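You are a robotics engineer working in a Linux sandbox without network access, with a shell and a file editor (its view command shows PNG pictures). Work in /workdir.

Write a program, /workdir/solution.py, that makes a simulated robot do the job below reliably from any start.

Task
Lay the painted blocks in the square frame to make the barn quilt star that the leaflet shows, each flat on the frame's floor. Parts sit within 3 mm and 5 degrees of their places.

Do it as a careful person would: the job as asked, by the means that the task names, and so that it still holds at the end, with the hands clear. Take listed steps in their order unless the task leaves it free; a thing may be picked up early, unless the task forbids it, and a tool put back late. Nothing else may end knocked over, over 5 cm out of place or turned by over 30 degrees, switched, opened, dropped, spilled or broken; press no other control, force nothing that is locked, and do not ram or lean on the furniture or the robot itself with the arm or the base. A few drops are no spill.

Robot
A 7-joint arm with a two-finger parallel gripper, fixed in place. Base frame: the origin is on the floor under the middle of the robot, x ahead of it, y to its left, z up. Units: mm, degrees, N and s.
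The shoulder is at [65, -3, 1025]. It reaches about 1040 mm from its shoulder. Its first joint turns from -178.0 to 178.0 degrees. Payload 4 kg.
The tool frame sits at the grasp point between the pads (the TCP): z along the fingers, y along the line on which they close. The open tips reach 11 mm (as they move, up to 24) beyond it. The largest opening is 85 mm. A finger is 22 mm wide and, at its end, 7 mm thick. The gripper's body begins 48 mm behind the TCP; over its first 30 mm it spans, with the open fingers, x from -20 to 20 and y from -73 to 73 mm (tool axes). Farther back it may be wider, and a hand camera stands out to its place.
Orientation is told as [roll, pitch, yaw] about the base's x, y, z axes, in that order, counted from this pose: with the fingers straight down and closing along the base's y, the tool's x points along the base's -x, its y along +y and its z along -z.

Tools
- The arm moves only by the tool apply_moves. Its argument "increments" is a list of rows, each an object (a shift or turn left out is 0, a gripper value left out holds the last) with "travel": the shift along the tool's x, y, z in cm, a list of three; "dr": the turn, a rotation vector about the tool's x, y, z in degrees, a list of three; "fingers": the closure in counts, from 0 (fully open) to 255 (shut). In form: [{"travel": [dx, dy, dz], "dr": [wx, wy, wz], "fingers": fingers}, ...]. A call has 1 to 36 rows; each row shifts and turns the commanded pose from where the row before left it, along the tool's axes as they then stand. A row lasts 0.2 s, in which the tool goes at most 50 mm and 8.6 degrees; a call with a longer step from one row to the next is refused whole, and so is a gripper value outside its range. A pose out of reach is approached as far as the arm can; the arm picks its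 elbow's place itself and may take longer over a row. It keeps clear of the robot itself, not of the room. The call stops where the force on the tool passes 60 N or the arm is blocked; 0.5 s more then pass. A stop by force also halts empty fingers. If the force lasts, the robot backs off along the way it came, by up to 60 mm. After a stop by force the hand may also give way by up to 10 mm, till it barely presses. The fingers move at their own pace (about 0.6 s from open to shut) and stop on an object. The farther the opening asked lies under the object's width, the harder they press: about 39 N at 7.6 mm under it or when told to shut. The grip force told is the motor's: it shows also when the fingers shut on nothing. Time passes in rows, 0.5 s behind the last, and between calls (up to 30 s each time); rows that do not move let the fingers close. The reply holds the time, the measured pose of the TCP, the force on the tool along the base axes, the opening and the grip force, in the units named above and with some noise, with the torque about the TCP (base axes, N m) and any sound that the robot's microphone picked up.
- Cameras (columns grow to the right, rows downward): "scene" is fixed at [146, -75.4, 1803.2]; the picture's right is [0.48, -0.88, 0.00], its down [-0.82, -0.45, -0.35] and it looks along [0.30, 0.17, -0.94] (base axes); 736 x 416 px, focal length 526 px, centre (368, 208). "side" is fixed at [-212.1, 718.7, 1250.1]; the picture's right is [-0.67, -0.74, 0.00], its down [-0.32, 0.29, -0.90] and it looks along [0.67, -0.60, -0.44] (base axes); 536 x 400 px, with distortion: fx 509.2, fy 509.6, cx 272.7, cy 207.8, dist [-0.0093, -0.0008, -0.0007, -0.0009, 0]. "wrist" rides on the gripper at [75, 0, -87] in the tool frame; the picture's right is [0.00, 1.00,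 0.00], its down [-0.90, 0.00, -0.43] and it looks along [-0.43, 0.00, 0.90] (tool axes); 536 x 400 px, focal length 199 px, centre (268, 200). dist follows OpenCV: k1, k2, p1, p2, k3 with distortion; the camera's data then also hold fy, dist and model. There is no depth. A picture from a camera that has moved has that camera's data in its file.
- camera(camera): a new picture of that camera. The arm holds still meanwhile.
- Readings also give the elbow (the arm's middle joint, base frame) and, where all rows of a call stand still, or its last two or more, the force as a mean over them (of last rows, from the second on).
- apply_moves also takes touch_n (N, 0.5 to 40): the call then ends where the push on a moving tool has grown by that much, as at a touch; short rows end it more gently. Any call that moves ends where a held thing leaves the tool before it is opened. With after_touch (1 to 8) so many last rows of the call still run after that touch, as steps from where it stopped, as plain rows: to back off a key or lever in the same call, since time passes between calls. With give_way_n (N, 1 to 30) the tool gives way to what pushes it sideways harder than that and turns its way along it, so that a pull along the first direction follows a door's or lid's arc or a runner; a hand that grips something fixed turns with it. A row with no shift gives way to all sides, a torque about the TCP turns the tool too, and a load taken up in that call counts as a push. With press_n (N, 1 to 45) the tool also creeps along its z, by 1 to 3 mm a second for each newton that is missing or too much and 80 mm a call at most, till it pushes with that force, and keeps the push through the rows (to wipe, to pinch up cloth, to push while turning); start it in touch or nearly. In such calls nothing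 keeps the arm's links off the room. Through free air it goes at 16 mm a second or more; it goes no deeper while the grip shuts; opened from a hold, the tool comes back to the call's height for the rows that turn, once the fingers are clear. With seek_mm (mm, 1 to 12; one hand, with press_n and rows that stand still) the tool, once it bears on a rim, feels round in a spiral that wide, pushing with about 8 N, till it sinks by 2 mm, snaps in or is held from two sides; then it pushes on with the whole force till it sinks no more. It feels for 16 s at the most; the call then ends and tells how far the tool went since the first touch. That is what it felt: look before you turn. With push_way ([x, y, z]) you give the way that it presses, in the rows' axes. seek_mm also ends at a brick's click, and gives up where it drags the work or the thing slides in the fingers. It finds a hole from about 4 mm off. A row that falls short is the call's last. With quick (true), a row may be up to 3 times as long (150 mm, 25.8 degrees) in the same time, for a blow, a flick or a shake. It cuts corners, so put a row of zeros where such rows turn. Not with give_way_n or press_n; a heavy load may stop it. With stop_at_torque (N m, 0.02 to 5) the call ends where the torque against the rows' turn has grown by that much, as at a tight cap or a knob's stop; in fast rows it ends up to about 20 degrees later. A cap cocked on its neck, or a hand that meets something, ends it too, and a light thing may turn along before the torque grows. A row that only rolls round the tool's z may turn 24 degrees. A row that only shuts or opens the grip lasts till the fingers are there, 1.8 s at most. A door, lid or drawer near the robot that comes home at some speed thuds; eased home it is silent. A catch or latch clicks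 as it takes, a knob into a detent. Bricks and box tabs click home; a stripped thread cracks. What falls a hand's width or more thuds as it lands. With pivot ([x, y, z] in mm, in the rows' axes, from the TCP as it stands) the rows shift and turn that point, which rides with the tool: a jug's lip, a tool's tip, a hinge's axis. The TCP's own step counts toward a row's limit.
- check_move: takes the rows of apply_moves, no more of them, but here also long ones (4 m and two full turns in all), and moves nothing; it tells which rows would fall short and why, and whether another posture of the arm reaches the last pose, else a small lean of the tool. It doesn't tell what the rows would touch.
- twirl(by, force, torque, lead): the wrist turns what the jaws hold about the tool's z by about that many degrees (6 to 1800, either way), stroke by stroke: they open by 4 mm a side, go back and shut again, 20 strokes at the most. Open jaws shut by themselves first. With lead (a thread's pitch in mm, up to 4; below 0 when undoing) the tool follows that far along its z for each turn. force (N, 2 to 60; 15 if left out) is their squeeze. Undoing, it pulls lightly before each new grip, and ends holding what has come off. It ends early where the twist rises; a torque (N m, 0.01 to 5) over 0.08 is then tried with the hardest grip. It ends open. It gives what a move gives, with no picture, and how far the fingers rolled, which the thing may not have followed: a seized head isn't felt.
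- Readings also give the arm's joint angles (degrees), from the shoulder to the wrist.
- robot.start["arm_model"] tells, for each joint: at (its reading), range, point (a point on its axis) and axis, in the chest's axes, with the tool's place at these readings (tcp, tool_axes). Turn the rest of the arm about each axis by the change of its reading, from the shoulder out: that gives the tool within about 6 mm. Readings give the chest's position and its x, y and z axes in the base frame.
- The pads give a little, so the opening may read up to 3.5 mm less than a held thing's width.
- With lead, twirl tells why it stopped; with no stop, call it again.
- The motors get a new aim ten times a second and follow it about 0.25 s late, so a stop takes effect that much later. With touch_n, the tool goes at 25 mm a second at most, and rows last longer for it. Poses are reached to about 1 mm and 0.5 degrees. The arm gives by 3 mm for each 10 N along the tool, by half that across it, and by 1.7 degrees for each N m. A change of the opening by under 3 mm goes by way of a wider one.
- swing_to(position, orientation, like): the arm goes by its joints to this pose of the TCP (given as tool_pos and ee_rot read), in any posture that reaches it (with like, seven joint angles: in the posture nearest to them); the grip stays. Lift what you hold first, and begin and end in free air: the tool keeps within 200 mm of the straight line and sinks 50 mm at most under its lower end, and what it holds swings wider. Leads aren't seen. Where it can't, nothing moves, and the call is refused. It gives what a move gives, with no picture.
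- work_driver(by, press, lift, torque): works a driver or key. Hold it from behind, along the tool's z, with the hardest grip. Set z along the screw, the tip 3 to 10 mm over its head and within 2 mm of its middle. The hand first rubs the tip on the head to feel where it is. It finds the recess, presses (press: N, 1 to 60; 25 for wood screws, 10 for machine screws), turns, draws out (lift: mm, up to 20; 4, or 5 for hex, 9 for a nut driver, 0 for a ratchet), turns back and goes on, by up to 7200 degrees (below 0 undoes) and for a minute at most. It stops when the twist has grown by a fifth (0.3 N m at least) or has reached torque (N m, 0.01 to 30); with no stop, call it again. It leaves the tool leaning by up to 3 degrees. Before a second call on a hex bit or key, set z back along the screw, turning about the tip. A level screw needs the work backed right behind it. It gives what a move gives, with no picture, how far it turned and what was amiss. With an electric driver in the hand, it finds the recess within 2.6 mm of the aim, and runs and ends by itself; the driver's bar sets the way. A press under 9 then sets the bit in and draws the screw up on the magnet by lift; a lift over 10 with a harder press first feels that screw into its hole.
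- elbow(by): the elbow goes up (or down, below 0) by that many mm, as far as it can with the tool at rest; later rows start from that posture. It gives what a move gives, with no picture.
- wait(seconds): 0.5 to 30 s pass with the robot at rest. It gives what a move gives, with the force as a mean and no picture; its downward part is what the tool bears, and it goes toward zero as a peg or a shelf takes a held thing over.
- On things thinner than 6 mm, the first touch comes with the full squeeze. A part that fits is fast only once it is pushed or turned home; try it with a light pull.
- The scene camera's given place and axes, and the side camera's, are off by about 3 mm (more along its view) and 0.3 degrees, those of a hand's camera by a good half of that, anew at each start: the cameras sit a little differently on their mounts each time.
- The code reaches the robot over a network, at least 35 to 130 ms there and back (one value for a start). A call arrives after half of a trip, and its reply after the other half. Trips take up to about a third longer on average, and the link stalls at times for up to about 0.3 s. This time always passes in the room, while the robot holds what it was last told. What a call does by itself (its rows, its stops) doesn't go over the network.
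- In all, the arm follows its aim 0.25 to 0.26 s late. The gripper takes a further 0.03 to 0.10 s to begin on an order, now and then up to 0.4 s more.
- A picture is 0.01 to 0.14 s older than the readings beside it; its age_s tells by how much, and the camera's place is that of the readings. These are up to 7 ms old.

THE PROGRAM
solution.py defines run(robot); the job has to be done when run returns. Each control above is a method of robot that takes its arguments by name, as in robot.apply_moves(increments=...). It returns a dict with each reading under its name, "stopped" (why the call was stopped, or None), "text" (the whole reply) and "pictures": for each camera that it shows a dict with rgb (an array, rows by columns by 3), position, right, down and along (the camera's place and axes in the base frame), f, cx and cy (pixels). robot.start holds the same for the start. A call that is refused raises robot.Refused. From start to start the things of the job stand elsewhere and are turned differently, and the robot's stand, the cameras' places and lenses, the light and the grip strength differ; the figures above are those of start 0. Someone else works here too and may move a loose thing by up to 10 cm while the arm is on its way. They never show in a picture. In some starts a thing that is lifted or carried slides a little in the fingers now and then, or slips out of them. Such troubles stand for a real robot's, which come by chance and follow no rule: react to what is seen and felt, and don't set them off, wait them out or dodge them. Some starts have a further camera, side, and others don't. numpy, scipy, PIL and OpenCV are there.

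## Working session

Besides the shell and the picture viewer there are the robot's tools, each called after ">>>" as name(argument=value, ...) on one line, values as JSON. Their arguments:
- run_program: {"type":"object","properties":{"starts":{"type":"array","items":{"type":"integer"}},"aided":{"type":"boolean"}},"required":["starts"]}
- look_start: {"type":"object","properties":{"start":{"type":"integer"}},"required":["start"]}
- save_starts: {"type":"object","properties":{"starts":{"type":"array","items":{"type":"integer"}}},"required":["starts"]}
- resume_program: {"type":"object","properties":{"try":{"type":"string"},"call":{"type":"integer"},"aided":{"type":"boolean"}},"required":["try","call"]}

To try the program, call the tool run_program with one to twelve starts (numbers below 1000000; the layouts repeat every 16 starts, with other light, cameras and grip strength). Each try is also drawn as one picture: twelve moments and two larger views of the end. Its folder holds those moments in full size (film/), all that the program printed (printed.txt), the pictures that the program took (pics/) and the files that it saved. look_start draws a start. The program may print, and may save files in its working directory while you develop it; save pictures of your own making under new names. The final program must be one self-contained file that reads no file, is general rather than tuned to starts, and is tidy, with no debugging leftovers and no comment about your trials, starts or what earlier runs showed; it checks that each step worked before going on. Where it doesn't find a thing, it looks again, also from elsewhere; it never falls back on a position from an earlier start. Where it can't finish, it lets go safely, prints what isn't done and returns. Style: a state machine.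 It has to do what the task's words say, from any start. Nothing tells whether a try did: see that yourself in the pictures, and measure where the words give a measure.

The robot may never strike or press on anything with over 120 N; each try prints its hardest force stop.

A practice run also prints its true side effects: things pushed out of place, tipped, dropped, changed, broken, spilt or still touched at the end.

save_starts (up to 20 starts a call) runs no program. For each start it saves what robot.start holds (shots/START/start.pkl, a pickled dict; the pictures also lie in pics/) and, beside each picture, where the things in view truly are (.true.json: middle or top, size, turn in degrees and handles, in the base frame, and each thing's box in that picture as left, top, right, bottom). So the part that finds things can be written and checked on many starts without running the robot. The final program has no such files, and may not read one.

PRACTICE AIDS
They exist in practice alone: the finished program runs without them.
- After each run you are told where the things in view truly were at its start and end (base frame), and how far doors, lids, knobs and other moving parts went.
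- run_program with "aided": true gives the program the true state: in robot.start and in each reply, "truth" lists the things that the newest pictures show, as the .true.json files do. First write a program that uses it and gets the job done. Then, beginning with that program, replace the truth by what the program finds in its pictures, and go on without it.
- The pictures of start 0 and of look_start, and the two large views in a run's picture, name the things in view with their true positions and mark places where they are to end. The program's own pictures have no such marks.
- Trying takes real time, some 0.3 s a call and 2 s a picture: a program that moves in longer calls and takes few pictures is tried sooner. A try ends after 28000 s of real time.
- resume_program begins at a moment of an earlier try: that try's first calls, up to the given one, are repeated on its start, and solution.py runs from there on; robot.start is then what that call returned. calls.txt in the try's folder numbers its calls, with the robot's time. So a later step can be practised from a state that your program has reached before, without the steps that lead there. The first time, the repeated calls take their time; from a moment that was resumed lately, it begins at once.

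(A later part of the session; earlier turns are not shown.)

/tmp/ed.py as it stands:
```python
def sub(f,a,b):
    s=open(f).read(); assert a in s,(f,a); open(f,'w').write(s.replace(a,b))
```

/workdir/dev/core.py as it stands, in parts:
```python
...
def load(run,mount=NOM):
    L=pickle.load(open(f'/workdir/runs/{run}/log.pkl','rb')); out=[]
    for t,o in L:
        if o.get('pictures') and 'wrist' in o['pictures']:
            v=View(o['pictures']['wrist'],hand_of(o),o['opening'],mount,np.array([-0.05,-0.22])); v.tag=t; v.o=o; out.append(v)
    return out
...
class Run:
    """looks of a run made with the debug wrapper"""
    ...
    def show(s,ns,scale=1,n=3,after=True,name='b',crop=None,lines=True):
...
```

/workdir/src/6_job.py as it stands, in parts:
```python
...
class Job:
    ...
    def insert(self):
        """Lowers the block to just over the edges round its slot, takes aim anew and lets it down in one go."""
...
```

```bash
cd /workdir; sed -n 260,600p src/6_job.py
```

```text
        """The laid block that most narrows the next slot, where that has become too tight."""
        scene = self.scene
        if not self.slot:
            return []
        next_block = Thing(self.slot.kind, scene.frame.pose @ self.slot.aim)
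        beside = [block for block in neighbours(scene, next_block, next_block.pose) if block in laid and self.setbacks[block] < 2]
        if not beside or best_seat(scene, next_block, next_block.pose)[1] > 0.8:
            return []
        return [min(beside, key=lambda block: block.distance(apply(next_block.pose, next_block.kind.points)).min())]

    def choose_among(self, wanted):
        """Picks the block that is easiest to lay, else one that can be taken to a better place."""
        wanted.sort(key=lambda block: norm(block.place - self.scene.frame.place) + 200 * self.setbacks[block])
        for direct, limit in ((True, self.DROP_COST), (True, np.inf), (False, np.inf)):
            for self.block in wanted:
                if self.block.sure and self.plan(direct) < limit:
                    return self.approach
        for self.block in wanted:
            if not self.block.sure:
                return self.examine
        return self.make_room

    def seat(self, hold, width, obstacles):
        """The best way to lay a block in the slot, with the hand at hold in its frame.

        Returns the cost, the block's pose and how far above the floor it has to be let go."""
        options = [(np.inf, None, 0)]
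        for turn in self.slot.kind.turns:
            pose = self.scene.frame.pose @ self.slot.aim @ turn
            cost = self.reach_cost(pose @ hold)
            for drop in (0, 5, 8, 11) if cost < np.inf else ():
                room = obstacles.room(raised(pose @ hold, drop), width + 4.5)
                if room > 0.7:
                    options.append((cost + 3 * max(0.0, 2.5 - room) + (drop and self.DROP_COST + drop), pose, drop))
        return min(options, key=lambda option: option[0])

    def laying_cost(self, grip, obstacles):
        return self.seat(grip.hand, grip.width, obstacles)[0] if grip.lean < 20 else np.inf

    def plan(self, direct):
        """Chooses a grip on the block, one that also lays it in its slot or one that only lifts it, and returns its cost."""
        block, best = self.block, np.inf
        if direct and (block.kind is not self.slot.kind or not self.scene.lies_flat(block)):
            return best
        obstacles = Obstacles(self.scene, block)
        for grip in GRIPS[block.kind]:
            hand = block.pose @ grip.hand
            if grip.cost > best or grip.lean > (20 if direct else self.LEAN_LIMIT - 1):
                continue
            cost = (grip.cost + 4 * self.setbacks[grip] + self.reach_cost(hand)
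                    + min(norm(difference(hand, self.arm.aim)[3:]) / 30, 1))
            if cost >= best:
                continue
            room, opening = max((obstacles.room(hand, grip.width + spare) - (12 - spare) / 4, grip.width + spare)
                                for spare in (5, 12))
            cost += 2 * max(0.0, 5 - room) + (0 if room > -0.7 else np.inf)
            if direct and cost < best:
                cost += self.laying_cost(grip, obstacles)
            if cost < best:
                best, self.direct, self.grip, self.opening = cost, direct, grip, opening
        return best

    def measure(self):
        """Measures the frame and the blocks in it from its four sides."""
        self.count("checks of the star", 60)
        frame = self.scene.frame
        twists = wrap(np.add(QUARTERS, yaw_of(frame.pose) - self.arm.bearing(frame.place)[0])).clip(-155, 155)
        self.scene.measure(self.look_from_all_sides(frame.place + RIM_HEIGHT * UP, twists, 0.6))
        self.measured = True
        return self.choose

    def examine(self):
        """Looks at a block from three sides to learn how it lies."""
        self.count("examinations of a block", 50)
        scene, block = self.scene, self.block
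        views = self.look_from_all_sides(block.middle, (-100, 0, 100), 0.3)
        if block in scene.blocks:
            scene.examine(block, views)
            scene.blocks.remove(block)
            if block.sure:
                scene.add(block)
        return self.choose

    # ---- picking a block up

    def still_there(self):
        return self.block in self.scene.blocks and self.block.sure and not self.scene.frame_lost

    def approach(self):
        """Hovers over the block and makes sure of it and of the grip."""
        self.count("tries to reach a block", 120)
        self.travel(self.hover(backed(self.block.pose @ self.grip.hand, 22)), self.opening)
        self.look()
        if not self.still_there():
            return self.look_around
        if self.plan(self.direct) == np.inf:
            return self.choose
        error = difference(backed(self.block.pose @ self.grip.hand, 22), self.arm.aim)
        return self.grasp if norm(error[:2]) < 15 and norm(error[3:]) < 20 else self.approach

    def look_around(self):
        """Looks from higher up at the place where a block was expected."""
        for twist in (0, 110, -110):
            if self.block.kind in self.scene.missing():
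                self.travel(self.looking_at(self.block.middle, 290, twist), opening=85)
                self.look()
        return self.choose

    def grasp(self):
        arm, block, grip = self.arm, self.block, self.grip
        hand = block.pose @ grip.hand
        self.setbacks.update([block, grip])
        arm.move(self.hover(backed(hand, 22)), backed(hand, 22), opening=self.opening)
        touched = arm.move(hand, step=4, touch=4)
        if not touched:
            self.look()
        if touched or not self.still_there() or norm(difference(block.pose @ grip.hand, hand)) > 4:
            self.withdraw()
            block.sure &= not touched
            return self.choose if block in self.scene.blocks else self.look_around
        arm.settle(block.pose @ grip.hand, 0.6, 3)
        arm.fingers(0)
        if abs(arm.opening - grip.width) > 3:
            arm.fingers(self.opening)
            self.withdraw()
            block.sure = False
            return self.choose
        self.in_hand, arm.held_width = inverse(arm.pose) @ block.pose, grip.width
        self.look()
        self.slid = False
        self.measured &= not self.scene.in_frame(block.place, 25)
        arm.move(raised(arm.aim, 22), step=6)
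        return self.carry if self.direct else self.put_aside

    def withdraw(self):
        """Draws the empty fingers back and up, and looks."""
        arm = self.arm
        arm.move(backed(arm.aim, 16), step=4)
        arm.move(backed(arm.aim, 20), self.hover(backed(arm.aim, 34)))
        self.look()

    # ---- laying it down

    def holding(self, pose):
        """The pose of the hand that has the held block at this pose."""
        return pose @ inverse(self.in_hand)

    def held_seat(self):
        """The held block's pose in its slot, if it can be laid as it sits in the fingers, and its drop."""
        _, pose, drop = self.seat(inverse(self.in_hand), self.grip.width, self.obstacles())
        return None if self.slid else pose, drop

    def carry(self):
        """Brings the block over its slot, wherever the frame now stands."""
        self.count("tries to lay a block", 120)
        if self.scene.frame_lost:
            return self.regain_frame
        seat, _ = self.held_seat()
        if seat is None:
            return self.put_aside
        self.travel(self.hover(self.holding(seat)))
        self.look()
        return self.insert if self.seat_still_at(seat) else self.carry

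    def seat_still_at(self, seat):
        now, _ = self.held_seat()
        return now is not None and norm(difference(now, seat)) < 5 and not self.scene.frame_lost

    def insert(self):
        """Lowers the block to just over the edges round its slot, takes aim anew and lets it down in one go."""
        arm, scene, block = self.arm, self.scene, self.block
        seat, drop = self.held_seat()
        over = min(self.obstacles().top_near(seat[:3, 3], block.kind.radius + 8) - seat[2, 3], CORNER.height) + 3.5
        offset = [*self.RETRY_OFFSETS[self.setbacks[self.slot] % len(self.RETRY_OFFSETS)], 0, 0, 0, 0]
        self.measured = False
        if not arm.move(self.holding(raised(best_seat(scene, block, seat)[0], over)), step=4, touch=self.TOUCH):
            self.look()
            if self.seat_still_at(seat):
                seat, drop = self.held_seat()
                entry = nudged(best_seat(scene, block, seat)[0], offset)
                end = entry if block.kind is POINT else seat
                arm.settle(self.holding(raised(entry, over)), 0.6, 4)
                arm.move(*[self.holding(raised(pose, height)) for pose, height in
                           ((entry, drop + 4.5), (end, drop + 2), (end, drop or -4))], step=1.3, touch=self.TOUCH)
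                if (arm.pose @ self.in_hand)[2, 3] < seat[2, 3] + drop + 4.5:
                    return self.release
        self.setbacks[self.slot] += 1
        arm.move(self.hover(arm.aim), step=6)
        return self.carry if self.setbacks[self.slot] % 4 else self.put_aside

    def release(self):
        """Opens the fingers as far as there is room, draws them back and sees how the block lies."""
        arm, block, obstacles = self.arm, self.block, self.obstacles()
        spare = next((spare for spare in (10, 7) if obstacles.room(arm.pose, self.grip.width + spare) > 2), 4.5)
        block.pose, block.sure = self.scene.flattened(arm.pose @ self.in_hand), False
        if self.scene.in_frame(block.place):
            self.setbacks.clear()
        self.in_hand, arm.held_width = None, 0.0
        arm.fingers(self.grip.width + spare)
        self.withdraw()
        return self.choose if block in self.scene.blocks else self.look_around

    def resting_poses(self, spot):
        """The poses in which the held block may be set down at a spot of the table."""
        block, lying = self.block, set_down(self.grip.down)
        height = self.scene.table - apply(lying, block.kind.corners)[:, 2].min()
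        return [pose_of([*spot, height], yaw) @ lying for yaw in range(0, 360, 15)]

    def put_aside(self):
        """Sets the held block down on a free part of the table, turned so that it can be laid from there."""
        self.count("blocks set aside", 40)
        arm, scene, block, obstacles = self.arm, self.scene, self.block, self.obstacles()
        next_grips = [(grip.cost + self.laying_cost(grip, obstacles), grip) for grip in GRIPS[block.kind]
                      if block.kind is self.slot.kind and grip.lean < 1]

        def cost(pose):
            hand = self.holding(pose)
            room = obstacles.room(hand, self.grip.width + 10)
            afterwards = min([60] + [price + self.reach_cost(pose @ grip.hand) for price, grip in next_grips])
            return (self.reach_cost(hand) + 3 * (Obstacles.PLENTY - room) + afterwards + abs(arm.twist(hand) - arm.twist(arm.aim)) / 90
                    if room > 1 else np.inf)

        choices = (min(self.resting_poses(spot), key=cost) for spot in scene.free_spots(block, arm))
        pose = next((pose for pose in choices if cost(pose) < np.inf), None)
        if pose is None:
            raise GiveUp("no free place on the table")
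        self.travel(self.hover(self.holding(pose)))
        self.look()
        if self.obstacles().top_near(pose[:3, 3], block.kind.radius + 3) > scene.table:
            return self.put_aside
        arm.move(self.hover(self.holding(pose)), self.holding(raised(pose, 12)), step=12)
        arm.move(self.holding(raised(pose, -8)), step=1.5, touch=self.TOUCH)
        return self.release

    # ---- troubles and the end

    def slide(self):
        """Sets the shut fingertips on a block and slides it to the goal."""
        self.count("tries to slide a block into place", 40)
        arm, block, obstacles = self.arm, self.block, Obstacles(self.scene, self.block)
        self.setbacks[block] += 1
        shift = inverse(block.pose) @ self.goal
        top = apply(block.pose, block.kind.solids[-1].face_middles[1]) + tip_reach(0) * UP
        hand = min((arm.facing(top, twist) for twist in range(-135, 136, 15)),
                   key=lambda hand: self.reach_cost(hand) - 2 * obstacles.room(hand, 0))
        self.travel(self.hover(hand), opening=0)
        self.look()
        if not self.still_there() or norm(apply(block.pose, block.kind.solids[-1].face_middles[1])[:2] - top[:2]) > 4:
            return self.choose
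        arm.move(raised(hand, 5), step=8, touch=self.TOUCH) or arm.move(raised(hand, -5), step=1, touch=self.TOUCH)
        pressed, block.pose, motion = raised(arm.aim, -1.5), block.pose @ shift, block.pose @ shift @ inverse(block.pose)
        arm.move(pressed, motion @ pressed, raised(motion @ pressed, 6), step=1)
        self.measured = False
        self.withdraw()
        return self.choose

    def make_room(self):
        """Slides a block that the fingers cannot get round toward the open, or toward its slot."""
        scene, block = self.scene, self.block
        if scene.in_frame(block.place):
            target = (scene.frame.pose @ self.slot.aim)[:2, 3]
        else:
            target = scene.free_spots(block, self.arm)[0]
        way = target - block.place[:2]
        self.goal = nudged(block.pose, [*way * min(1.0, 30 / max(norm(way), 1.0)), 0, 0, 0, 0])
        return self.slide

    def recover_from_slip(self):
        self.count("blocks that slipped from the fingers", 25)
        arm, scene, block = self.arm, self.scene, self.block
        if self.held:
            block.pose = scene.flattened(arm.pose @ self.in_hand)
            self.in_hand, arm.held_width, self.measured = None, 0.0, False
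            scene.blocks.remove(block)
        arm.move(raised(arm.aim, 50), step=10)
        arm.fingers(85)
        self.look()
        return self.look_around

    def back_off(self):
        """Gets clear after the arm was stopped."""
        self.count("stops of the arm", 15)
        arm = self.arm
        self.measured = False
        arm.move(raised(arm.aim, 60), step=15)
        if self.held:
            return self.put_aside
        if not self.tries["searches of the table"]:
            return self.begin
        self.travel(self.overview(arm.bearing(arm.pose[:3, 3])[0], 0, 400))
        arm.unwind(arm.aim)
        return self.survey

    def finish(self):
        self.travel(self.overview(self.arm.bearing(self.scene.frame.place)[0], 0, 380))
        print("The star is laid.")

    def give_up(self, reason):
        """Sets down what is held, takes the hand up and tells what is left to do."""
        arm = self.arm
        with contextlib.suppress(GiveUp, Slipped, Blocked, self.robot.Refused):
            self.tries.clear()
            state = self.put_aside
            while self.held:
                state = state()
        with contextlib.suppress(Slipped, Blocked, self.robot.Refused):
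            if self.held:
                arm.move(raised(arm.aim, self.scene.table - arm.aim[2, 3]), step=3, touch=self.TOUCH)
                arm.held_width = 0.0
                arm.fingers(arm.opening + 10)
            arm.move(raised(arm.aim, 80), step=10)
        left = collections.Counter(slot.kind.name for slot in self.slots if not self.occupant(slot, self.IN_PLACE))
        print(f"Not finished ({reason}). Not in place: {', '.join(f'{count} x {name}' for name, count in left.items())}.")


def run(robot):
    Job(robot).run()
```

```bash
cd /workdir; cat dev/debug.py dev/core.py dev/tr.sh dev/ev.py dev/sm.py; ls dev runs | head -120; cat /tmp/ed.py
```

```text
# ======== development trace (not part of the final program)
import pickle, time, traceback
class Tap:
    def __init__(s,robot): s.r=robot; s.start=robot.start; s.Refused=robot.Refused; s.n=0; s.truth=robot.start.get('truth'); s.log=[]; s.job=None; s.out=open('trace.txt','w')
    def P(s,*x): print(s.n,*x,file=s.out,flush=True)
    def __getattr__(s,name):
        f=getattr(s.r,name)
        def g(**k):
            s.n+=1; o=f(**k)
            if o.get('truth'): s.truth=o['truth']
            if o.get('stopped'): s.P('   stop',o['stopped'][:90],o.get('tool_pos'),o.get('contact_force'))
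            if name!='camera':
                if 'out of reach' in o['text']: s.P('   REACH',o['text'][o['text'].index('out of reach'):][:200],o['joint angles'])
                for l in o['text'].split('\n'):
                    if 'sound' in l or 'heard' in l: s.P('   ',l[:100])
            s.log.append(dict(n=s.n,call=name,**{k:o.get(k) for k in('clock','tool_pos','ee_rot','opening','joint angles','stopped','contact_force','truth')}))
            return o
        return g
def fmt(v): return '['+' '.join('%.1f'%x for x in np.ravel(v))+']'
def dump(t): return t and (t.kind.name,t.pose.copy(),t.sure,t.seen_from)
def run(robot):
    tap=Tap(robot); job=Job(tap); looks=[]; t0=time.time()
    def traced(name):
        f=getattr(job,name)
        def g(*a,**k):
            b=job.block; tap.P(name,'t%.0f'%job.arm.reply['clock'],*([b.kind.name[:4],fmt([*b.place,yaw_of(b.pose),tilt_of(b.pose)])] if b and name in('approach','examine','release','look_around','put_aside','slide','make_room') else []),
              *(['slot',job.slots.index(job.slot),'direct' if job.direct else 'ASIDE','w%.0f lean %d cost %.0f open %.0f'%(job.grip.width,job.grip.lean,job.grip.cost,job.opening)] if name=='grasp' else []),
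              *([fmt(job.arm.joints)] if name in('grasp','insert') else []))
            r=f(*a,**k)
            if name=='calibrate': tap.P('   mount',fmt(job.mount[:3,3]),'frame',fmt([*job.scene.frame.place,yaw_of(job.scene.frame.pose)]))
            def err(sl,o):
                e=difference(o.pose,sl.nearest(job.scene.frame,o,sl.place)); q=(job.scene.frame.pose)[:3,:3]; return np.r_[(q.T@e[:3])[:2],e[5]]
            if name in('release','slide') and job.scene.in_frame(job.block.place):
                sl=min((q for q in job.slots if q.kind is job.block.kind),key=lambda q:norm(err(q,job.block)[:2])); tap.P('   PLACED',job.slots.index(sl),fmt(err(sl,job.block)),job.block.sure,job.scene.frame.sure)
            if name=='measure':
                E={k:(err(sl,o),o.sure) for k,sl in enumerate(job.slots) for o in [job.occupant(sl,(8,15))] if o}
                tap.P('   measured',len(E),'worst',' '.join('%d:%s%s'%(k,fmt(e),'' if su else '?') for k,(e,su) in sorted(E.items(),key=lambda it:-max(norm(it[1][0][:2]),abs(it[1][0][2])*.6)-9*(not it[1][1]))[:3]))
            return r
        setattr(job,name,g)
    for name in ('begin find_frame find_leaflet feel_floor calibrate survey examine approach look_around grasp carry insert release put_aside recover_from_slip back_off measure finish slide make_room regain_frame give_up').split():
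        if hasattr(job,name): traced(name)
    pic=job.picture
    def picture():
        v=pic(); s=job.scene
        looks.append(dict(n=tap.n,hand=v.hand,opening=job.arm.opening,mount=job.mount,tint=job.table_tint,things=[dump(t) for t in [s.frame,s.leaflet,*s.blocks]],in_hand=job.in_hand,block=s.blocks.index(job.block) if job.block in s.blocks else None,truth=tap.truth))
        return v
    job.picture=picture
    lk=job.look
    def look():
        s=job.scene; f0=s.frame.pose.copy(); h0=job.in_hand; b0=list(s.blocks); s0=job.slid; v=lk()
        d=difference(s.frame.pose,f0)
        if norm(d)>1.5: tap.P('   frame moved',fmt(d[[0,1,5]]))
        if h0 is not None:
            d=difference(job.in_hand,h0)
            if job.slid and not s0: tap.P('   SLID',fmt(d))
        for b in b0:
            if b not in s.blocks: tap.P('   lost',b.kind.name[:4],fmt(b.place))
        if job.tries['searches of the table'] and job.block:
            for b in s.blocks:
                if b not in b0: tap.P('   new',b.kind.name[:4],fmt(b.place),b.sure)
        return v
    job.look=look
    try: job.run()
    except Exception: tap.P(traceback.format_exc()); print('CRASH',traceback.format_exc()[-300:])
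    tap.P('end',' '.join('%s=%d'%(k.replace('tries to ','')[:14],v) for k,v in job.tries.items() if v>1),'real %.0f'%(time.time()-t0)); pickle.dump(dict(looks=looks,log=tap.log),open('dev.pkl','wb'))
import glob,pickle,sys,time,json
exec(''.join(open(f).read() for f in sorted(glob.glob('/workdir/src/[0-9]*.py'))))
np.set_printoptions(precision=2,suppress=True,linewidth=170)
NOM=np.eye(4); NOM[:3,:3]=np.array([[0,1,0],[-0.9028,0,-0.43],[-0.43,0,0.9028]]).T; NOM[:3,3]=[75,0,-87.5]
def hand_of(o):
    p=np.eye(4); p[:3,:3]=Rotation.from_euler('xyz',o['ee_rot'],degrees=True).as_matrix(); p[:3,3]=o['tool_pos']; return p@FINGERS_DOWN
def load(run,mount=NOM):
    L=pickle.load(open(f'/workdir/runs/{run}/log.pkl','rb')); out=[]
    for t,o in L:
        if o.get('pictures') and 'wrist' in o['pictures']:
            v=View(o['pictures']['wrist'],hand_of(o),o['opening'],mount,np.array([-0.05,-0.22])); v.tag=t; v.o=o; out.append(v)
    return out
KIND={'square quilt frame':FRAME,'blue square block':CORNER,'large cream triangle':SIDE,'small red triangle':POINT}
def truth(v):
    return [Thing(KIND[t['name']],pose_of(np.array(t['centre'])-[0,0,KIND[t['name']].height/2],t['yaw'])) for t in v.o['truth'] if t['name'] in KIND]
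PAL=np.array([[0,0,0],[0,160,0],[255,0,0],[0,0,255],[255,255,0],[200,130,60],[80,80,80],[240,240,240]],np.uint8)
def draw(v,things,s=1,im=None):
    im=cv2.resize(v.rgb.astype(np.uint8) if im is None else im,None,fx=s,fy=s,interpolation=cv2.INTER_CUBIC)
    for t in things:
        for so in t.kind.solids:
            P=apply(t.pose,so.corners); uv=(v.project(P)+.5)*s-.5; ok=(P-v.eye)@v.pose[:3,2]>5
            fac=(so.normals@apply(inverse(t.pose),v.eye)>so.offsets)
            for i,j in so.edges:
                onf=(abs(so.normals@so.corners[i]-so.offsets)<1e-3)&(abs(so.normals@so.corners[j]-so.offsets)<1e-3)
                if ok[i] and ok[j] and (fac&onf).any(): cv2.line(im,tuple(np.rint(uv[i]*8).astype(int).tolist()),tuple(np.rint(uv[j]*8).astype(int).tolist()),(0,255,255),1,cv2.LINE_AA,3)
    return im
def sheet(ims,n=3,name='b'):
    ims=list(ims)
    while len(ims)%n: ims.append(ims[0]*0)
    cv2.imwrite(f'/workdir/v/{name}.png',np.vstack([np.hstack(ims[i:i+n]) for i in range(0,len(ims),n)])[...,::-1])
from PIL import Image
BYNAME={k.name:k for k in (FRAME,LEAFLET,*BLOCKS)}
class Run:
    """looks of a run made with the debug wrapper"""
    def __init__(s,run):
        s.dir=glob.glob(f'/workdir/runs/{run}*')[0]; d=pickle.load(open(s.dir+'/dev.pkl','rb')); s.looks=d['looks']; s.log=d['log']
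        s.files=sorted(glob.glob(s.dir+'/pics/*_wrist.png'),key=lambda f:int(f.split('/')[-1].split('_')[0]))[1:]; s.ns=[l['n'] for l in s.looks]
    def idx(s,n): return int(np.argmin(abs(np.array(s.ns)-n)))
    def view(s,n):
        i=s.idx(n); l=s.looks[i]; f=s.files[i]; j=json.load(open(f[:-4]+'.json'))
        v=View(dict(rgb=np.array(Image.open(f).convert('RGB')),f=j['f'],cx=j['cx'],cy=j['cy']),l['hand'],l['opening'],l['mount'],l['tint']); v.l=l; v.n=l['n']; v.o=l; return v
    def scene(s,n,after=False):
        i=min(s.idx(n)+after,len(s.looks)-1); l=s.looks[i]; sc=Scene(); T=[t and Thing(BYNAME[t[0]],t[1].copy(),t[2],t[3]) for t in l['things']]
        sc.frame,sc.leaflet,sc.blocks=T[0],T[1],T[2:]; sc.tabletop[:]=(norm(sc.spots)>200)&(norm(sc.spots)<950); sc.block=None if l['block'] is None else sc.blocks[l['block']]; sc.in_hand=l['in_hand']
        return sc
    def show(s,ns,scale=1,n=3,after=True,name='b',crop=None,lines=True):
        ims=[]
        for k in ns:
            v=s.view(k); sc=s.scene(k,after)
            if sc.in_hand is not None and sc.block: sc.block.pose=v.hand@sc.in_hand
            im=draw(v,sc.things() if lines else [],scale)
            if crop: im=np.ascontiguousarray(im[int(crop[1]*scale):int(crop[3]*scale),int(crop[0]*scale):int(crop[2]*scale)])
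            cv2.putText(im,str(v.n),(5,20),0,.7,(255,255,0),2); ims.append(im)
        sheet(ims,n,name)
class FakeRobot:
    class Refused(Exception): pass
    def __init__(s,n): s.start=pickle.load(open(f'/workdir/shots/{n%16}/start.pkl','rb'))
def job_at(R,n,after=False):
    j=Job(FakeRobot(int(R.dir.split('start')[-1]))); j.scene=R.scene(n,after); l=R.looks[R.idx(n)]; j.arm.aim=j.arm.pose=l['hand'].copy(); j.mount=l['mount']; j.block=j.scene.block; j.in_hand=j.scene.in_hand; return j
#!/bin/bash
# condensed trace: tr.sh run [from-call] [to-call]
f=$(ls -d /workdir/runs/$1*|head -1)/trace.txt
awk -v a=${2:-0} -v b=${3:-99999} '$1>=a && $1<=b || $1!~/^[0-9]+$/' $f | grep -v -E ' (carry|insert) t' | sed -e 's/stop stopped in row [0-9]*: the force on the tool changed by as much as was asked; the commanded pos*/touch/' -e 's/  */ /g' -e '/ grasp /s/ \[.*//' | cut -c1-150
from core import *
SL=star()
def errors(T,frame=None):
    """true error of each listed block against its place; frame = refined estimate or the listed one"""
    f=[t for t in T if 'frame' in t['name']]
    if frame is None: frame=Thing(FRAME,pose_of(np.array(f[0]['centre'])-[0,0,17],f[0]['yaw']))
    out=[]
    for t in T:
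        k=KIND.get(t['name'])
        if k in (None,FRAME): continue
        b=Thing(k,pose_of(np.array(t['centre'])-[0,0,k.height/2],t['yaw']))
        e,i=min(((difference(b.pose,sl.nearest(frame,b,sl.place)),i) for i,sl in enumerate(SL) if sl.kind is k),key=lambda x:norm(x[0][:2]))
        out.append((i,np.r_[frame.pose[:3,:3].T@e[:3],e[5]]))
    return out
if __name__=='__main__':
  for run in sys.argv[1:]:
    R=Run(run); fr=R.scene(R.ns[-1]).frame; E=errors(R.looks[-1]['truth'],fr)
    E.sort(key=lambda x:-norm(x[1][:2])); print(run,len(E),'max %.1f mm %.1f deg z %.1f'%(norm(E[0][1][:2]),max(abs(e[3]) for _,e in E),max(abs(e[2]) for _,e in E)),' '.join('%d:%.1f'%(i,norm(e[:2])) for i,e in E[:5]))
from ev import *
import re,os
for d in sorted(glob.glob('/workdir/runs/%s_*'%sys.argv[1])):
    run=os.path.basename(d); R=Run(run+'/'); tr=open(d+'/trace.txt').read(); T=[l['truth'] for l in R.looks if l['truth']]
    E=sorted(errors(T[-1],R.scene(R.ns[-1]).frame),key=lambda x:-norm(x[1][:2]))
    print(run,len(E),' '.join('%d:%.1f'%(i,norm(e[:2])) for i,e in E[:3]),'%.1f°'%max(abs(e[3]) for _,e in E),'|',*['%s %d'%(k,tr.count(p)) for k,p in(('slide',' slide t'),('SLID','SLID'),('aside',' put_aside'),('slip','recover_from'),('ins',' insert t'),('exam',' examine'),('meas',' measure t'),('stop','back_off'),('lost','   lost'),('new','   new')) if tr.count(p)],'|',tr.strip().split()[-1])
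dev:
c1.py
core.py
debug.py
ev.py
exp1.py
lib.py
q1.py
r1.py
r2.py
r3.py
r4.py
s1.py
showlog.py
sm.py
src_v1
t1.py
t2.py
t3.py
t4.py
t5.py
t6.py
tr.sh
u1.py
u2.py
u3.py
u4.py
u5.py
u6.py
u7.py
v0.py
w1.py
w2.py
w3.py
w4.py
w5.py
w6.py
w7.py
w8.py
w9.py
x1.py
z1.py
z2.py

runs:
002_start2
003_start0
004_start0
005_start1
006_start0
006_start3
006_start5
007_start5
008_start3
009_start4
009_start9
010_start10
010_start4
011_start2
012_start0
012_start1
012_start3
012_start4
012_start5
012_start6
012_start7
012_start8
013_start5
014_start0
014_start1
014_start10
014_start3
014_start4
014_start5
014_start8
014_start9
015_start11
015_start12
015_start13
015_start14
015_start15
015_start2
015_start7
015_start9
def sub(f,a,b):
    s=open(f).read(); assert a in s,(f,a); open(f,'w').write(s.replace(a,b))
```

```bash
cd /workdir; cp /tmp/ed.py dev/ed.py; cp -r src dev/src_v2; python - <<'E'
import sys; sys.path.insert(0,'dev')
from ed import sub
sub('dev/core.py',"s.dir=glob.glob(f'/workdir/runs/{run}*')[0]","s.dir=f'/workdir/runs/{run}'")
sub('dev/sm.py',"Run(run+'/')","Run(run)")
sub('dev/tr.sh',"f=$(ls -d /workdir/runs/$1*|head -1)/trace.txt","f=/workdir/runs/$1/trace.txt")
E
cd dev; python sm.py 015; ./tr.sh 015_start2 360 520
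```

```text
015_start11 15 13:1.7 15:1.4 7:1.4 179.9° | SLID 2 aside 3 slip 1 ins 19 exam 1 meas 2 lost 2 new 2 | 889
015_start12 15 10:1.9 12:1.6 7:1.3 1.2° | ins 17 meas 2 lost 1 new 1 | 694
015_start13 15 12:1.9 4:1.3 5:1.3 1.0° | aside 1 ins 17 meas 1 lost 1 new 1 | 715
015_start14 15 16:2.2 9:1.9 7:1.6 0.2° | ins 18 meas 2 | 732
015_start15 15 12:1.9 16:1.8 10:1.8 0.8° | ins 18 meas 2 | 775
015_start2 15 15:182.6 4:2.3 15:1.7 19.1° | slide 3 SLID 4 aside 9 slip 1 ins 16 exam 12 meas 2 stop 16 lost 10 new 12 | 1251
015_start7 15 10:1.6 6:1.3 2:1.2 1.0° | ins 18 meas 2 | 748
015_start9 15 4:1.8 14:1.7 7:1.5 0.6° | slide 1 aside 2 ins 22 meas 3 lost 1 new 1 | 863
366 measured 16 worst 10:[-0.1 -1.7 -0.5] 7:[-0.9 -1.1 0.3] 1:[-0.8 1.1 0.0]
366 approach t575 red [572.9 -361.1 740.1 115.5 0.0]
368 grasp t586 slot 16 direct w30 lean 0 cost 2 open 42
376 stop stopped in row 15: the held thing left the tool; the commanded pose is now the measured on [549.5, -9.2, 858.9] [0.5, 0.6, 0.3]
376 recover_from_slip t598
379 new red [613.2 -111.4 740.1] False
379 look_around t601 red [549.7 -9.7 767.1 135.9 0.0]
385 examine t616 red [613.2 -111.4 740.1 175.3 0.0]
391 frame moved [-1.5 0.8 -0.1]
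391 approach t627 red [615.6 -94.2 754.2 -5.0 89.6]
393 grasp t636 slot 16 ASIDE w58 lean 48 cost 30 open 70
401 examine t647 red [615.6 -94.2 754.2 -5.0 89.6]
403 lost red [615.6 -94.2 754.2]
403 new red [619.2 -93.8 740.1] False
407 examine t660 red [619.2 -93.8 740.1 21.6 0.0]
413 make_room t670 red [618.0 -77.8 753.8 22.8 89.6]
413 slide t670 red [618.0 -77.8 753.8 22.8 89.6]
415 lost red [618.0 -77.8 753.8]
415 new red [626.6 -92.2 740.1] False
415 examine t678 red [626.6 -92.2 740.1 -170.4 0.0]
421 new red [608.2 -102.9 740.1] False
421 examine t691 red [608.2 -102.9 740.1 156.2 0.0]
425 lost red [608.2 -102.9 740.1]
427 lost red [629.1 -105.8 754.7]
427 new red [624.8 -93.8 740.1] False
427 examine t704 red [624.8 -93.8 740.1 -155.0 0.0]
433 make_room t714 red [617.9 -77.8 753.7 22.3 89.7]
433 slide t714 red [617.9 -77.8 753.7 22.3 89.7]
435 lost red [617.9 -77.8 753.7]
435 new red [626.2 -92.4 740.1] False
435 examine t722 red [626.2 -92.4 740.1 -170.1 0.0]
441 new red [608.3 -102.6 740.1] False
441 examine t735 red [608.3 -102.6 740.1 156.1 0.0]
447 make_room t748 red [629.1 -105.7 754.8 -156.4 89.7]
447 slide t748 red [629.1 -105.7 754.8 -156.4 89.7]
450 touch [617.5, -76.7, 794.0] [-0.2, 0.4, 1.1]
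455 lost red [624.1 -135.3 754.8]
455 new red [623.9 -121.1 740.1] False
455 examine t769 red [623.9 -121.1 740.1 24.0 0.0]
459 frame moved [1.4 -0.8 -0.0]
461 new red [601.3 -129.3 740.1] False
461 approach t782 red [624.2 -137.9 753.7 -157.4 89.7]
463 grasp t791 slot 16 ASIDE w30 lean 44 cost 47 open 42
471 SLID [1.2 -0.1 1.4 -0.3 0.0 0.2]
472 put_aside t801 red [625.8 -137.1 753.5 -157.8 89.8]
476 touch [623.6, -165.2, 790.9] [0.6, -0.3, 0.3]
476 release t811 red [619.2 -159.3 813.2 -149.4 54.5]
480 lost red [619.7 -159.9 740.1]
480 new red [644.4 -176.1 740.1] False
480 look_around t815 red [619.7 -159.9 740.1 -149.9 0.0]
486 examine t832 red [644.4 -176.1 740.1 106.9 0.0]
492 approach t843 red [633.5 -179.5 750.2 -134.5 89.9]
494 grasp t852 slot 16 ASIDE w30 lean 46 cost 48 open 42
499 SLID [-1.4 0.1 1.5 -0.2 -6.3 -0.1]
500 put_aside t860 red [633.4 -177.5 749.6 -128.0 90.0]
504 touch [613.4, -174.7, 787.2] [0.6, 0.5, 0.7]
504 release t869 red [629.8 -179.5 810.6 -120.5 49.0]
508 lost red [629.5 -177.9 740.1]
508 new red [599.3 -158.3 740.1] False
508 look_around t873 red [629.5 -177.9 740.1 -120.5 0.0]
514 examine t889 red [599.3 -158.3 740.1 3.3 0.0]
520 approach t900 red [605.8 -174.8 753.7 -168.3 89.7]
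joints allow a turn about the tool's z of: [100.0, -250.0]
che [-39.9, 72.2, -50.0, 12.1, 4.5, 117.5, -74.9]
joints allow a turn about the tool's z of: [100.0, -250.0]
ch [-39.6, 71.1, -49.8, 11.4, 4.1, 118.4, -75.6]
joints allow a turn about the tool's z of: [100.0, -250.0]
che [-40.2, 70.1, -50.0, 12.8, 3.7, 117.8, -76.5]
joints allow a turn about the tool's z of: [100.0, -250.0]
che [-40.2, 69.7, -50.2, 12.5, 3.4, 118.2, -76.5]
joints allow a turn about the tool's z of: [100.0, -250.0]
che [-40.8, 68.5, -50.3, 14.3, 3.1, 117.0, -77.2]
joints allow a turn about the tool's z of: [100.0, -260.0]
che [-40.5, 68.2, -50.2, 13.3, 3.0, 118.0, -77.7]
joints allow a turn about the tool's z of: [100.0, -260.0]
che [-40.7, 67.7, -50.5, 13.5, 2.5, 118.1, -77.8]
joints allow a turn about the tool's z of: [100.0, -260.0]
che [-41.1, 66.9, -50.6, 14.4, 2.1, 117.6, -78.7]
joints allow a turn about the tool's z of: [100.0, -260.0]
che [-41.1, 66.0, -50.6, 14.4, 2.1, 117.8, -79.0]
joints allow a turn about the tool's z of: [100.0, -260.0]
che [-41.9, 65.2, -50.9, 16.1, 1.5, 116.7, -79.4]
joints allow a turn about the tool's z of: [100.0, -260.0]
che [-41.5, 64.9, -50.9, 15.1, 1.3, 117.6, -79.9]
joints allow a turn about the tool's z of: [100.0, -260.0]
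che [-41.3, 64.3, -50.8, 14.6, 1.4, 118.0, -80.2]
```

```bash
cd /workdir/dev; ./tr.sh 015_start11 115 200 | head -50; python - <<'E'
from ev import *
R=Run('015_start11')
T=[l['truth'] for l in R.looks if l['truth']]
for t in T[-1]: print(t)
E
cat ../runs/015_start11/printed.txt; ls ../runs/015_start11
```

```text
115 touch [585.0, 52.9, 800.2] [-0.3, -0.4, 0.8]
115 release t173 blue [583.6 51.3 777.1 -1.2 0.2]
119 PLACED 3 [0.7 -0.7 -0.4] True True
119 approach t177 crea [483.5 -213.7 740.1 -81.0 0.0]
121 grasp t181 slot 4 direct w43 lean 0 cost 0 open 55
131 SLID [2.2 0.1 0.3 0.0 0.0 1.2]
131 put_aside t193 crea [521.9 56.0 814.8 177.8 0.3]
132 stop stopped in row 7: the held thing left the tool; the commanded pose is now the measured one [450.2, 166.8, 839.5] [-0.2, -1.2, 0.2]
132 recover_from_slip t196
135 look_around t199 crea [452.7 167.4 740.1 -166.0 0.0]
141 approach t212 crea [448.8 191.4 740.1 76.2 0.0]
143 approach t215 crea [458.0 191.8 740.1 -21.0 0.0]
145 grasp t223 slot 4 direct w43 lean 0 cost 0 open 55
147 touch [453.8, 178.8, 777.7] [-1.0, -0.6, 0.8]
150 approach t229 crea [335.9 384.7 740.1 -2.0 0.0]
152 grasp t233 slot 4 direct w43 lean 7 cost 4 open 55
161 new crea [434.8 192.3 740.1] False
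165 touch [521.7, 54.8, 800.8] [-0.4, 0.0, 0.2]
165 release t254 crea [515.5 53.5 786.6 178.9 0.2]
169 PLACED 4 [0.5 -0.4 0.1] True True
169 approach t258 crea [427.1 -478.5 740.1 135.3 0.0]
171 grasp t263 slot 5 direct w43 lean 0 cost 0 open 55
182 SLID [1.5 -0.5 0.2 0.0 0.0 0.2]
182 put_aside t277 crea [444.1 -11.1 814.1 -91.2 0.3]
186 touch [488.9, -209.3, 775.6] [0.1, -0.1, -0.4]
186 release t286 crea [489.4 -210.2 785.6 165.1 0.5]
190 approach t290 crea [488.7 -209.4 740.1 165.4 0.0]
192 grasp t291 slot 5 direct w43 lean 0 cost 0 open 55
{'name': 'square quilt frame', 'centre': [515.0, -14.0, 757.0], 'size': [221.0, 221.0, 34.0], 'yaw': -91.0, 'tilt': 0, 'foot_top_z': [740.0, 774.0]}
{'name': 'blue square block', 'centre': [449.0, 56.0, 776.0], 'size': [44.0, 44.0, 18.0], 'yaw': -1.0, 'tilt': 0, 'foot_top_z': [767.0, 785.0]}
{'name': 'large cream triangle', 'centre': [447.0, -12.0, 776.0], 'size': [85.0, 43.0, 18.0], 'yaw': -91.0, 'tilt': 0, 'foot_top_z': [767.0, 785.0]}
{'name': 'small red triangle', 'centre': [481.0, -70.0, 782.0], 'size': [59.0, 30.0, 30.0], 'yaw': 44.0, 'tilt': 0, 'foot_top_z': [767.0, 797.0]}
{'name': 'small red triangle', 'centre': [571.0, -48.0, 782.0], 'size': [59.0, 30.0, 30.0], 'yaw': 134.0, 'tilt': 0, 'foot_top_z': [767.0, 797.0]}
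{'name': 'blue square block', 'centre': [585.0, 53.0, 776.0], 'size': [44.0, 44.0, 18.0], 'yaw': -91.0, 'tilt': 0, 'foot_top_z': [767.0, 785.0]}
{'name': 'large cream triangle', 'centre': [584.0, -14.0, 776.0], 'size': [85.0, 43.0, 18.0], 'yaw': -91.0, 'tilt': 180, 'foot_top_z': [767.0, 785.0]}
{'name': 'small red triangle', 'centre': [573.0, 20.0, 782.0], 'size': [59.0, 30.0, 30.0], 'yaw': 44.0, 'tilt': 0, 'foot_top_z': [767.0, 797.0]}
{'name': 'small red triangle', 'centre': [457.0, -46.0, 782.0], 'size': [59.0, 30.0, 30.0], 'yaw': -137.0, 'tilt': 0, 'foot_top_z': [767.0, 797.0]}
{'name': 'blue square block', 'centre': [446.0, -80.0, 776.0], 'size': [44.0, 44.0, 18.0], 'yaw': 179.0, 'tilt': 0, 'foot_top_z': [767.0, 785.0]}
{'name': 'large cream triangle', 'centre': [517.0, 55.0, 776.0], 'size': [85.0, 43.0, 18.0], 'yaw': 179.0, 'tilt': 0, 'foot_top_z': [767.0, 785.0]}
{'name': 'small red triangle', 'centre': [551.0, 42.0, 782.0], 'size': [59.0, 30.0, 30.0], 'yaw': -136.0, 'tilt': 0, 'foot_top_z': [767.0, 797.0]}
{'name': 'small red triangle', 'centre': [482.0, 44.0, 782.0], 'size': [59.0, 30.0, 30.0], 'yaw': 134.0, 'tilt': 0, 'foot_top_z': [767.0, 797.0]}
{'name': 'blue square block', 'centre': [582.0, -83.0, 776.0], 'size': [44.0, 44.0, 18.0], 'yaw': 179.0, 'tilt': 0, 'foot_top_z': [767.0, 785.0]}
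{'name': 'large cream triangle', 'centre': [514.0, -82.0, 776.0], 'size': [85.0, 43.0, 18.0], 'yaw': -1.0, 'tilt': 0, 'foot_top_z': [767.0, 785.0]}
{'name': 'small red triangle', 'centre': [549.0, -72.0, 782.0], 'size': [59.0, 30.0, 30.0], 'yaw': -46.0, 'tilt': 0, 'foot_top_z': [767.0, 797.0]}
The star is laid.
calls.txt
dev.pkl
film
film.png
pics
printed.txt
solution.py
trace.txt
```

```bash
cd /workdir/dev; ./tr.sh 015_start2 520 600 | grep -v -E '^(joints|che|ch )' | head -30; grep -n -B3 -A1 recover_from ../runs/014*/trace.txt | cut -c1-220; python - <<'E'
from core import *
R=Run('015_start2')
print([n for n in R.ns if 385<n<510])
R.show([391,393,397,401,463,467,472,475,480],n=3)
print(pickle.load(open('/workdir/shots/0/start.pkl','rb'))['arm_model'])
E
```

```text
520 approach t900 red [605.8 -174.8 753.7 -168.3 89.7]
522 grasp t906 slot 16 ASIDE w30 lean 44 cost 47 open 42
530 put_aside t915 red [606.8 -173.9 753.6 -169.0 89.8]
534 touch [613.4, -174.8, 790.0] [-0.6, 0.4, 0.0]
534 release t924 red [609.2 -169.9 813.3 -148.0 54.2]
538 lost red [609.4 -169.8 740.1]
538 new red [628.8 -183.2 740.1] False
538 look_around t928 red [609.4 -169.8 740.1 -149.8 0.0]
544 measure t945
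552 measured 16 worst 10:[-0.2 -1.9 -0.5] 7:[-0.9 -1.2 0.2] 9:[-1.3 -0.4 0.3]
552 examine t960 red [628.8 -183.2 740.1 110.2 0.0]
558 approach t974 red [618.2 -186.0 749.7 -136.2 89.9]
560 grasp t979 slot 16 ASIDE w30 lean 41 cost 46 open 42
567 SLID [-1.2 -0.4 1.3 -0.3 -0.0 -0.3]
568 put_aside t991 red [618.6 -184.2 749.6 -135.7 89.9]
569 back_off t991
570 put_aside t993 red [618.6 -184.2 749.6 -135.7 89.9]
571 back_off t993
572 put_aside t995 red [618.6 -184.2 749.6 -135.7 89.9]
573 back_off t995
574 put_aside t997 red [618.6 -184.2 749.6 -135.7 89.9]
575 back_off t997
576 REACH out of reach, approached as far as the arm can: row 2 (row 2: joint 6 at its end (1 is at the shoulder); short by 8.0 mm and 0.0 degrees)
576 back_off t999
577 REACH out of reach, approached as far as the arm can: row 2 (row 2: joint 6 at its end (1 is at the shoulder); short by 16.0 mm and 0.0 degrees)
577 back_off t1000
578 REACH out of reach, approached as far as the arm can: row 1 (row 1: joint 6 at its end (1 is at the shoulder); short by 8.0 mm and 0.0 degrees)
578 back_off t1001
579 REACH out of reach, approached as far as the arm can: row 1 (row 1: joint 6 at its end (1 is at the shoulder); short by 8.0 mm and 0.0 degrees)
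579 back_off t1002
../runs/014_start0/trace.txt-105-289 grasp t428 slot 12 direct w58 lean 0 cost 3 open 70 [31.8 66.2 -7.3 39.1 7.0 75.2 9.0]
../runs/014_start0/trace.txt-106-297 carry t437
../runs/014_start0/trace.txt-107-298    stop stopped in row 7: the held thing left the tool; the commanded pose is now the measured one [589.9, 267.6, 830.2] [2.5, -1.2, 2.8]
../runs/014_start0/trace.txt:108:298 recover_from_slip t439
../runs/014_start0/trace.txt-109-301    new red  [625.5 353.2 740.0] True
--
../runs/014_start9/trace.txt-59-169 approach t250 crea [378.9 511.8 740.2 87.4 0.0]
../runs/014_start9/trace.txt-60-171 grasp t256 slot 7 direct w43 lean 0 cost 0 open 55 [53.9 53.1 -8.3 68.1 7.4 59.4 24.6]
../runs/014_start9/trace.txt-61-177    stop stopped in row 5: the held thing left the tool; the commanded pose is now the measured one [379.2, 512.4, 794.6] [0.0, 0.0, -0.2]
../runs/014_start9/trace.txt:62:177 recover_from_slip t264
../runs/014_start9/trace.txt-63-180    new crea [376.0 513.9 740.2] True
--
../runs/014_start9/trace.txt-85-235    PLACED 9 [0.6 -0.4 -0.3] True True
../runs/014_start9/trace.txt-86-235 approach t345 red  [330.6 83.4 740.2 124.0 0.0]
../runs/014_start9/trace.txt-87-237 grasp t348 slot 10 direct w58 lean 0 cost 3 open 70 [18.1 20.3 0.9 130.2 -1.1 29.4 17.8]
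../runs/014_start9/trace.txt:88:245 recover_from_slip t357
../runs/014_start9/trace.txt-89-246    stop stopped in row 3: the held thing left the tool; the commanded pose is now the measured one [346.9, 94.7, 812.9] [0.2, 0.2, -0.4]
../runs/014_start9/trace.txt:90:246 recover_from_slip t358
../runs/014_start9/trace.txt-91-246 Traceback (most recent call last):
--
../runs/014_start9/trace.txt-96-    state = state()
../runs/014_start9/trace.txt-97-  File "solution.py", line 1720, in g
../runs/014_start9/trace.txt-98-    r=f(*a,**k)
../runs/014_start9/trace.txt:99:  File "solution.py", line 1644, in recover_from_slip
../runs/014_start9/trace.txt-100-    block.pose = scene.flattened(arm.pose @ self.in_hand)
[387, 389, 391, 393, 396, 401, 403, 405, 407, 409, 411, 413, 415, 417, 419, 421, 423, 425, 427, 429, 431, 433, 435, 437, 439, 441, 443, 445, 447, 449, 455, 457, 459, 461, 463, 466, 471, 474, 480, 482, 484, 486, 488, 490, 492, 494, 497, 499, 502, 508]
{'at': [61.96, 16.84, -0.25, 85.6, 0.07, 77.55, 117.78], 'range': [[-175.0, 175.0], [-126.0, 126.0], [-175.0, 175.0], [2.0, 145.0], [-175.0, 175.0], [-117.0, 117.0], [-175.0, 175.0]], 'point': [[60.0, 0.0, -128.4], [64.7, -2.5, 0.0], [99.0, 48.3, 201.4], [122.0, 105.0, 402.7], [211.2, 288.1, 357.8], [259.3, 379.7, 335.0], [259.1, 379.8, 167.6]], 'axis': [[0.0, 0.0, 1.0], [-0.8827, 0.47, 0.0], [-0.1362, -0.2557, -0.9571], [-0.8846, 0.4663, 0.0013], [-0.4551, -0.864, 0.2154], [-0.8847, 0.4661, 0.0001], [0.0, -0.0002, 1.0]], 'slides': [False, False, False, False, False, False, False], 'tcp': [259.1, 379.8, 25.5], 'tool_axes': [[-1.0, 0.0001, 0.0], [0.0001, 1.0, 0.0002], [0.0, 0.0002, -1.0]]}
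```

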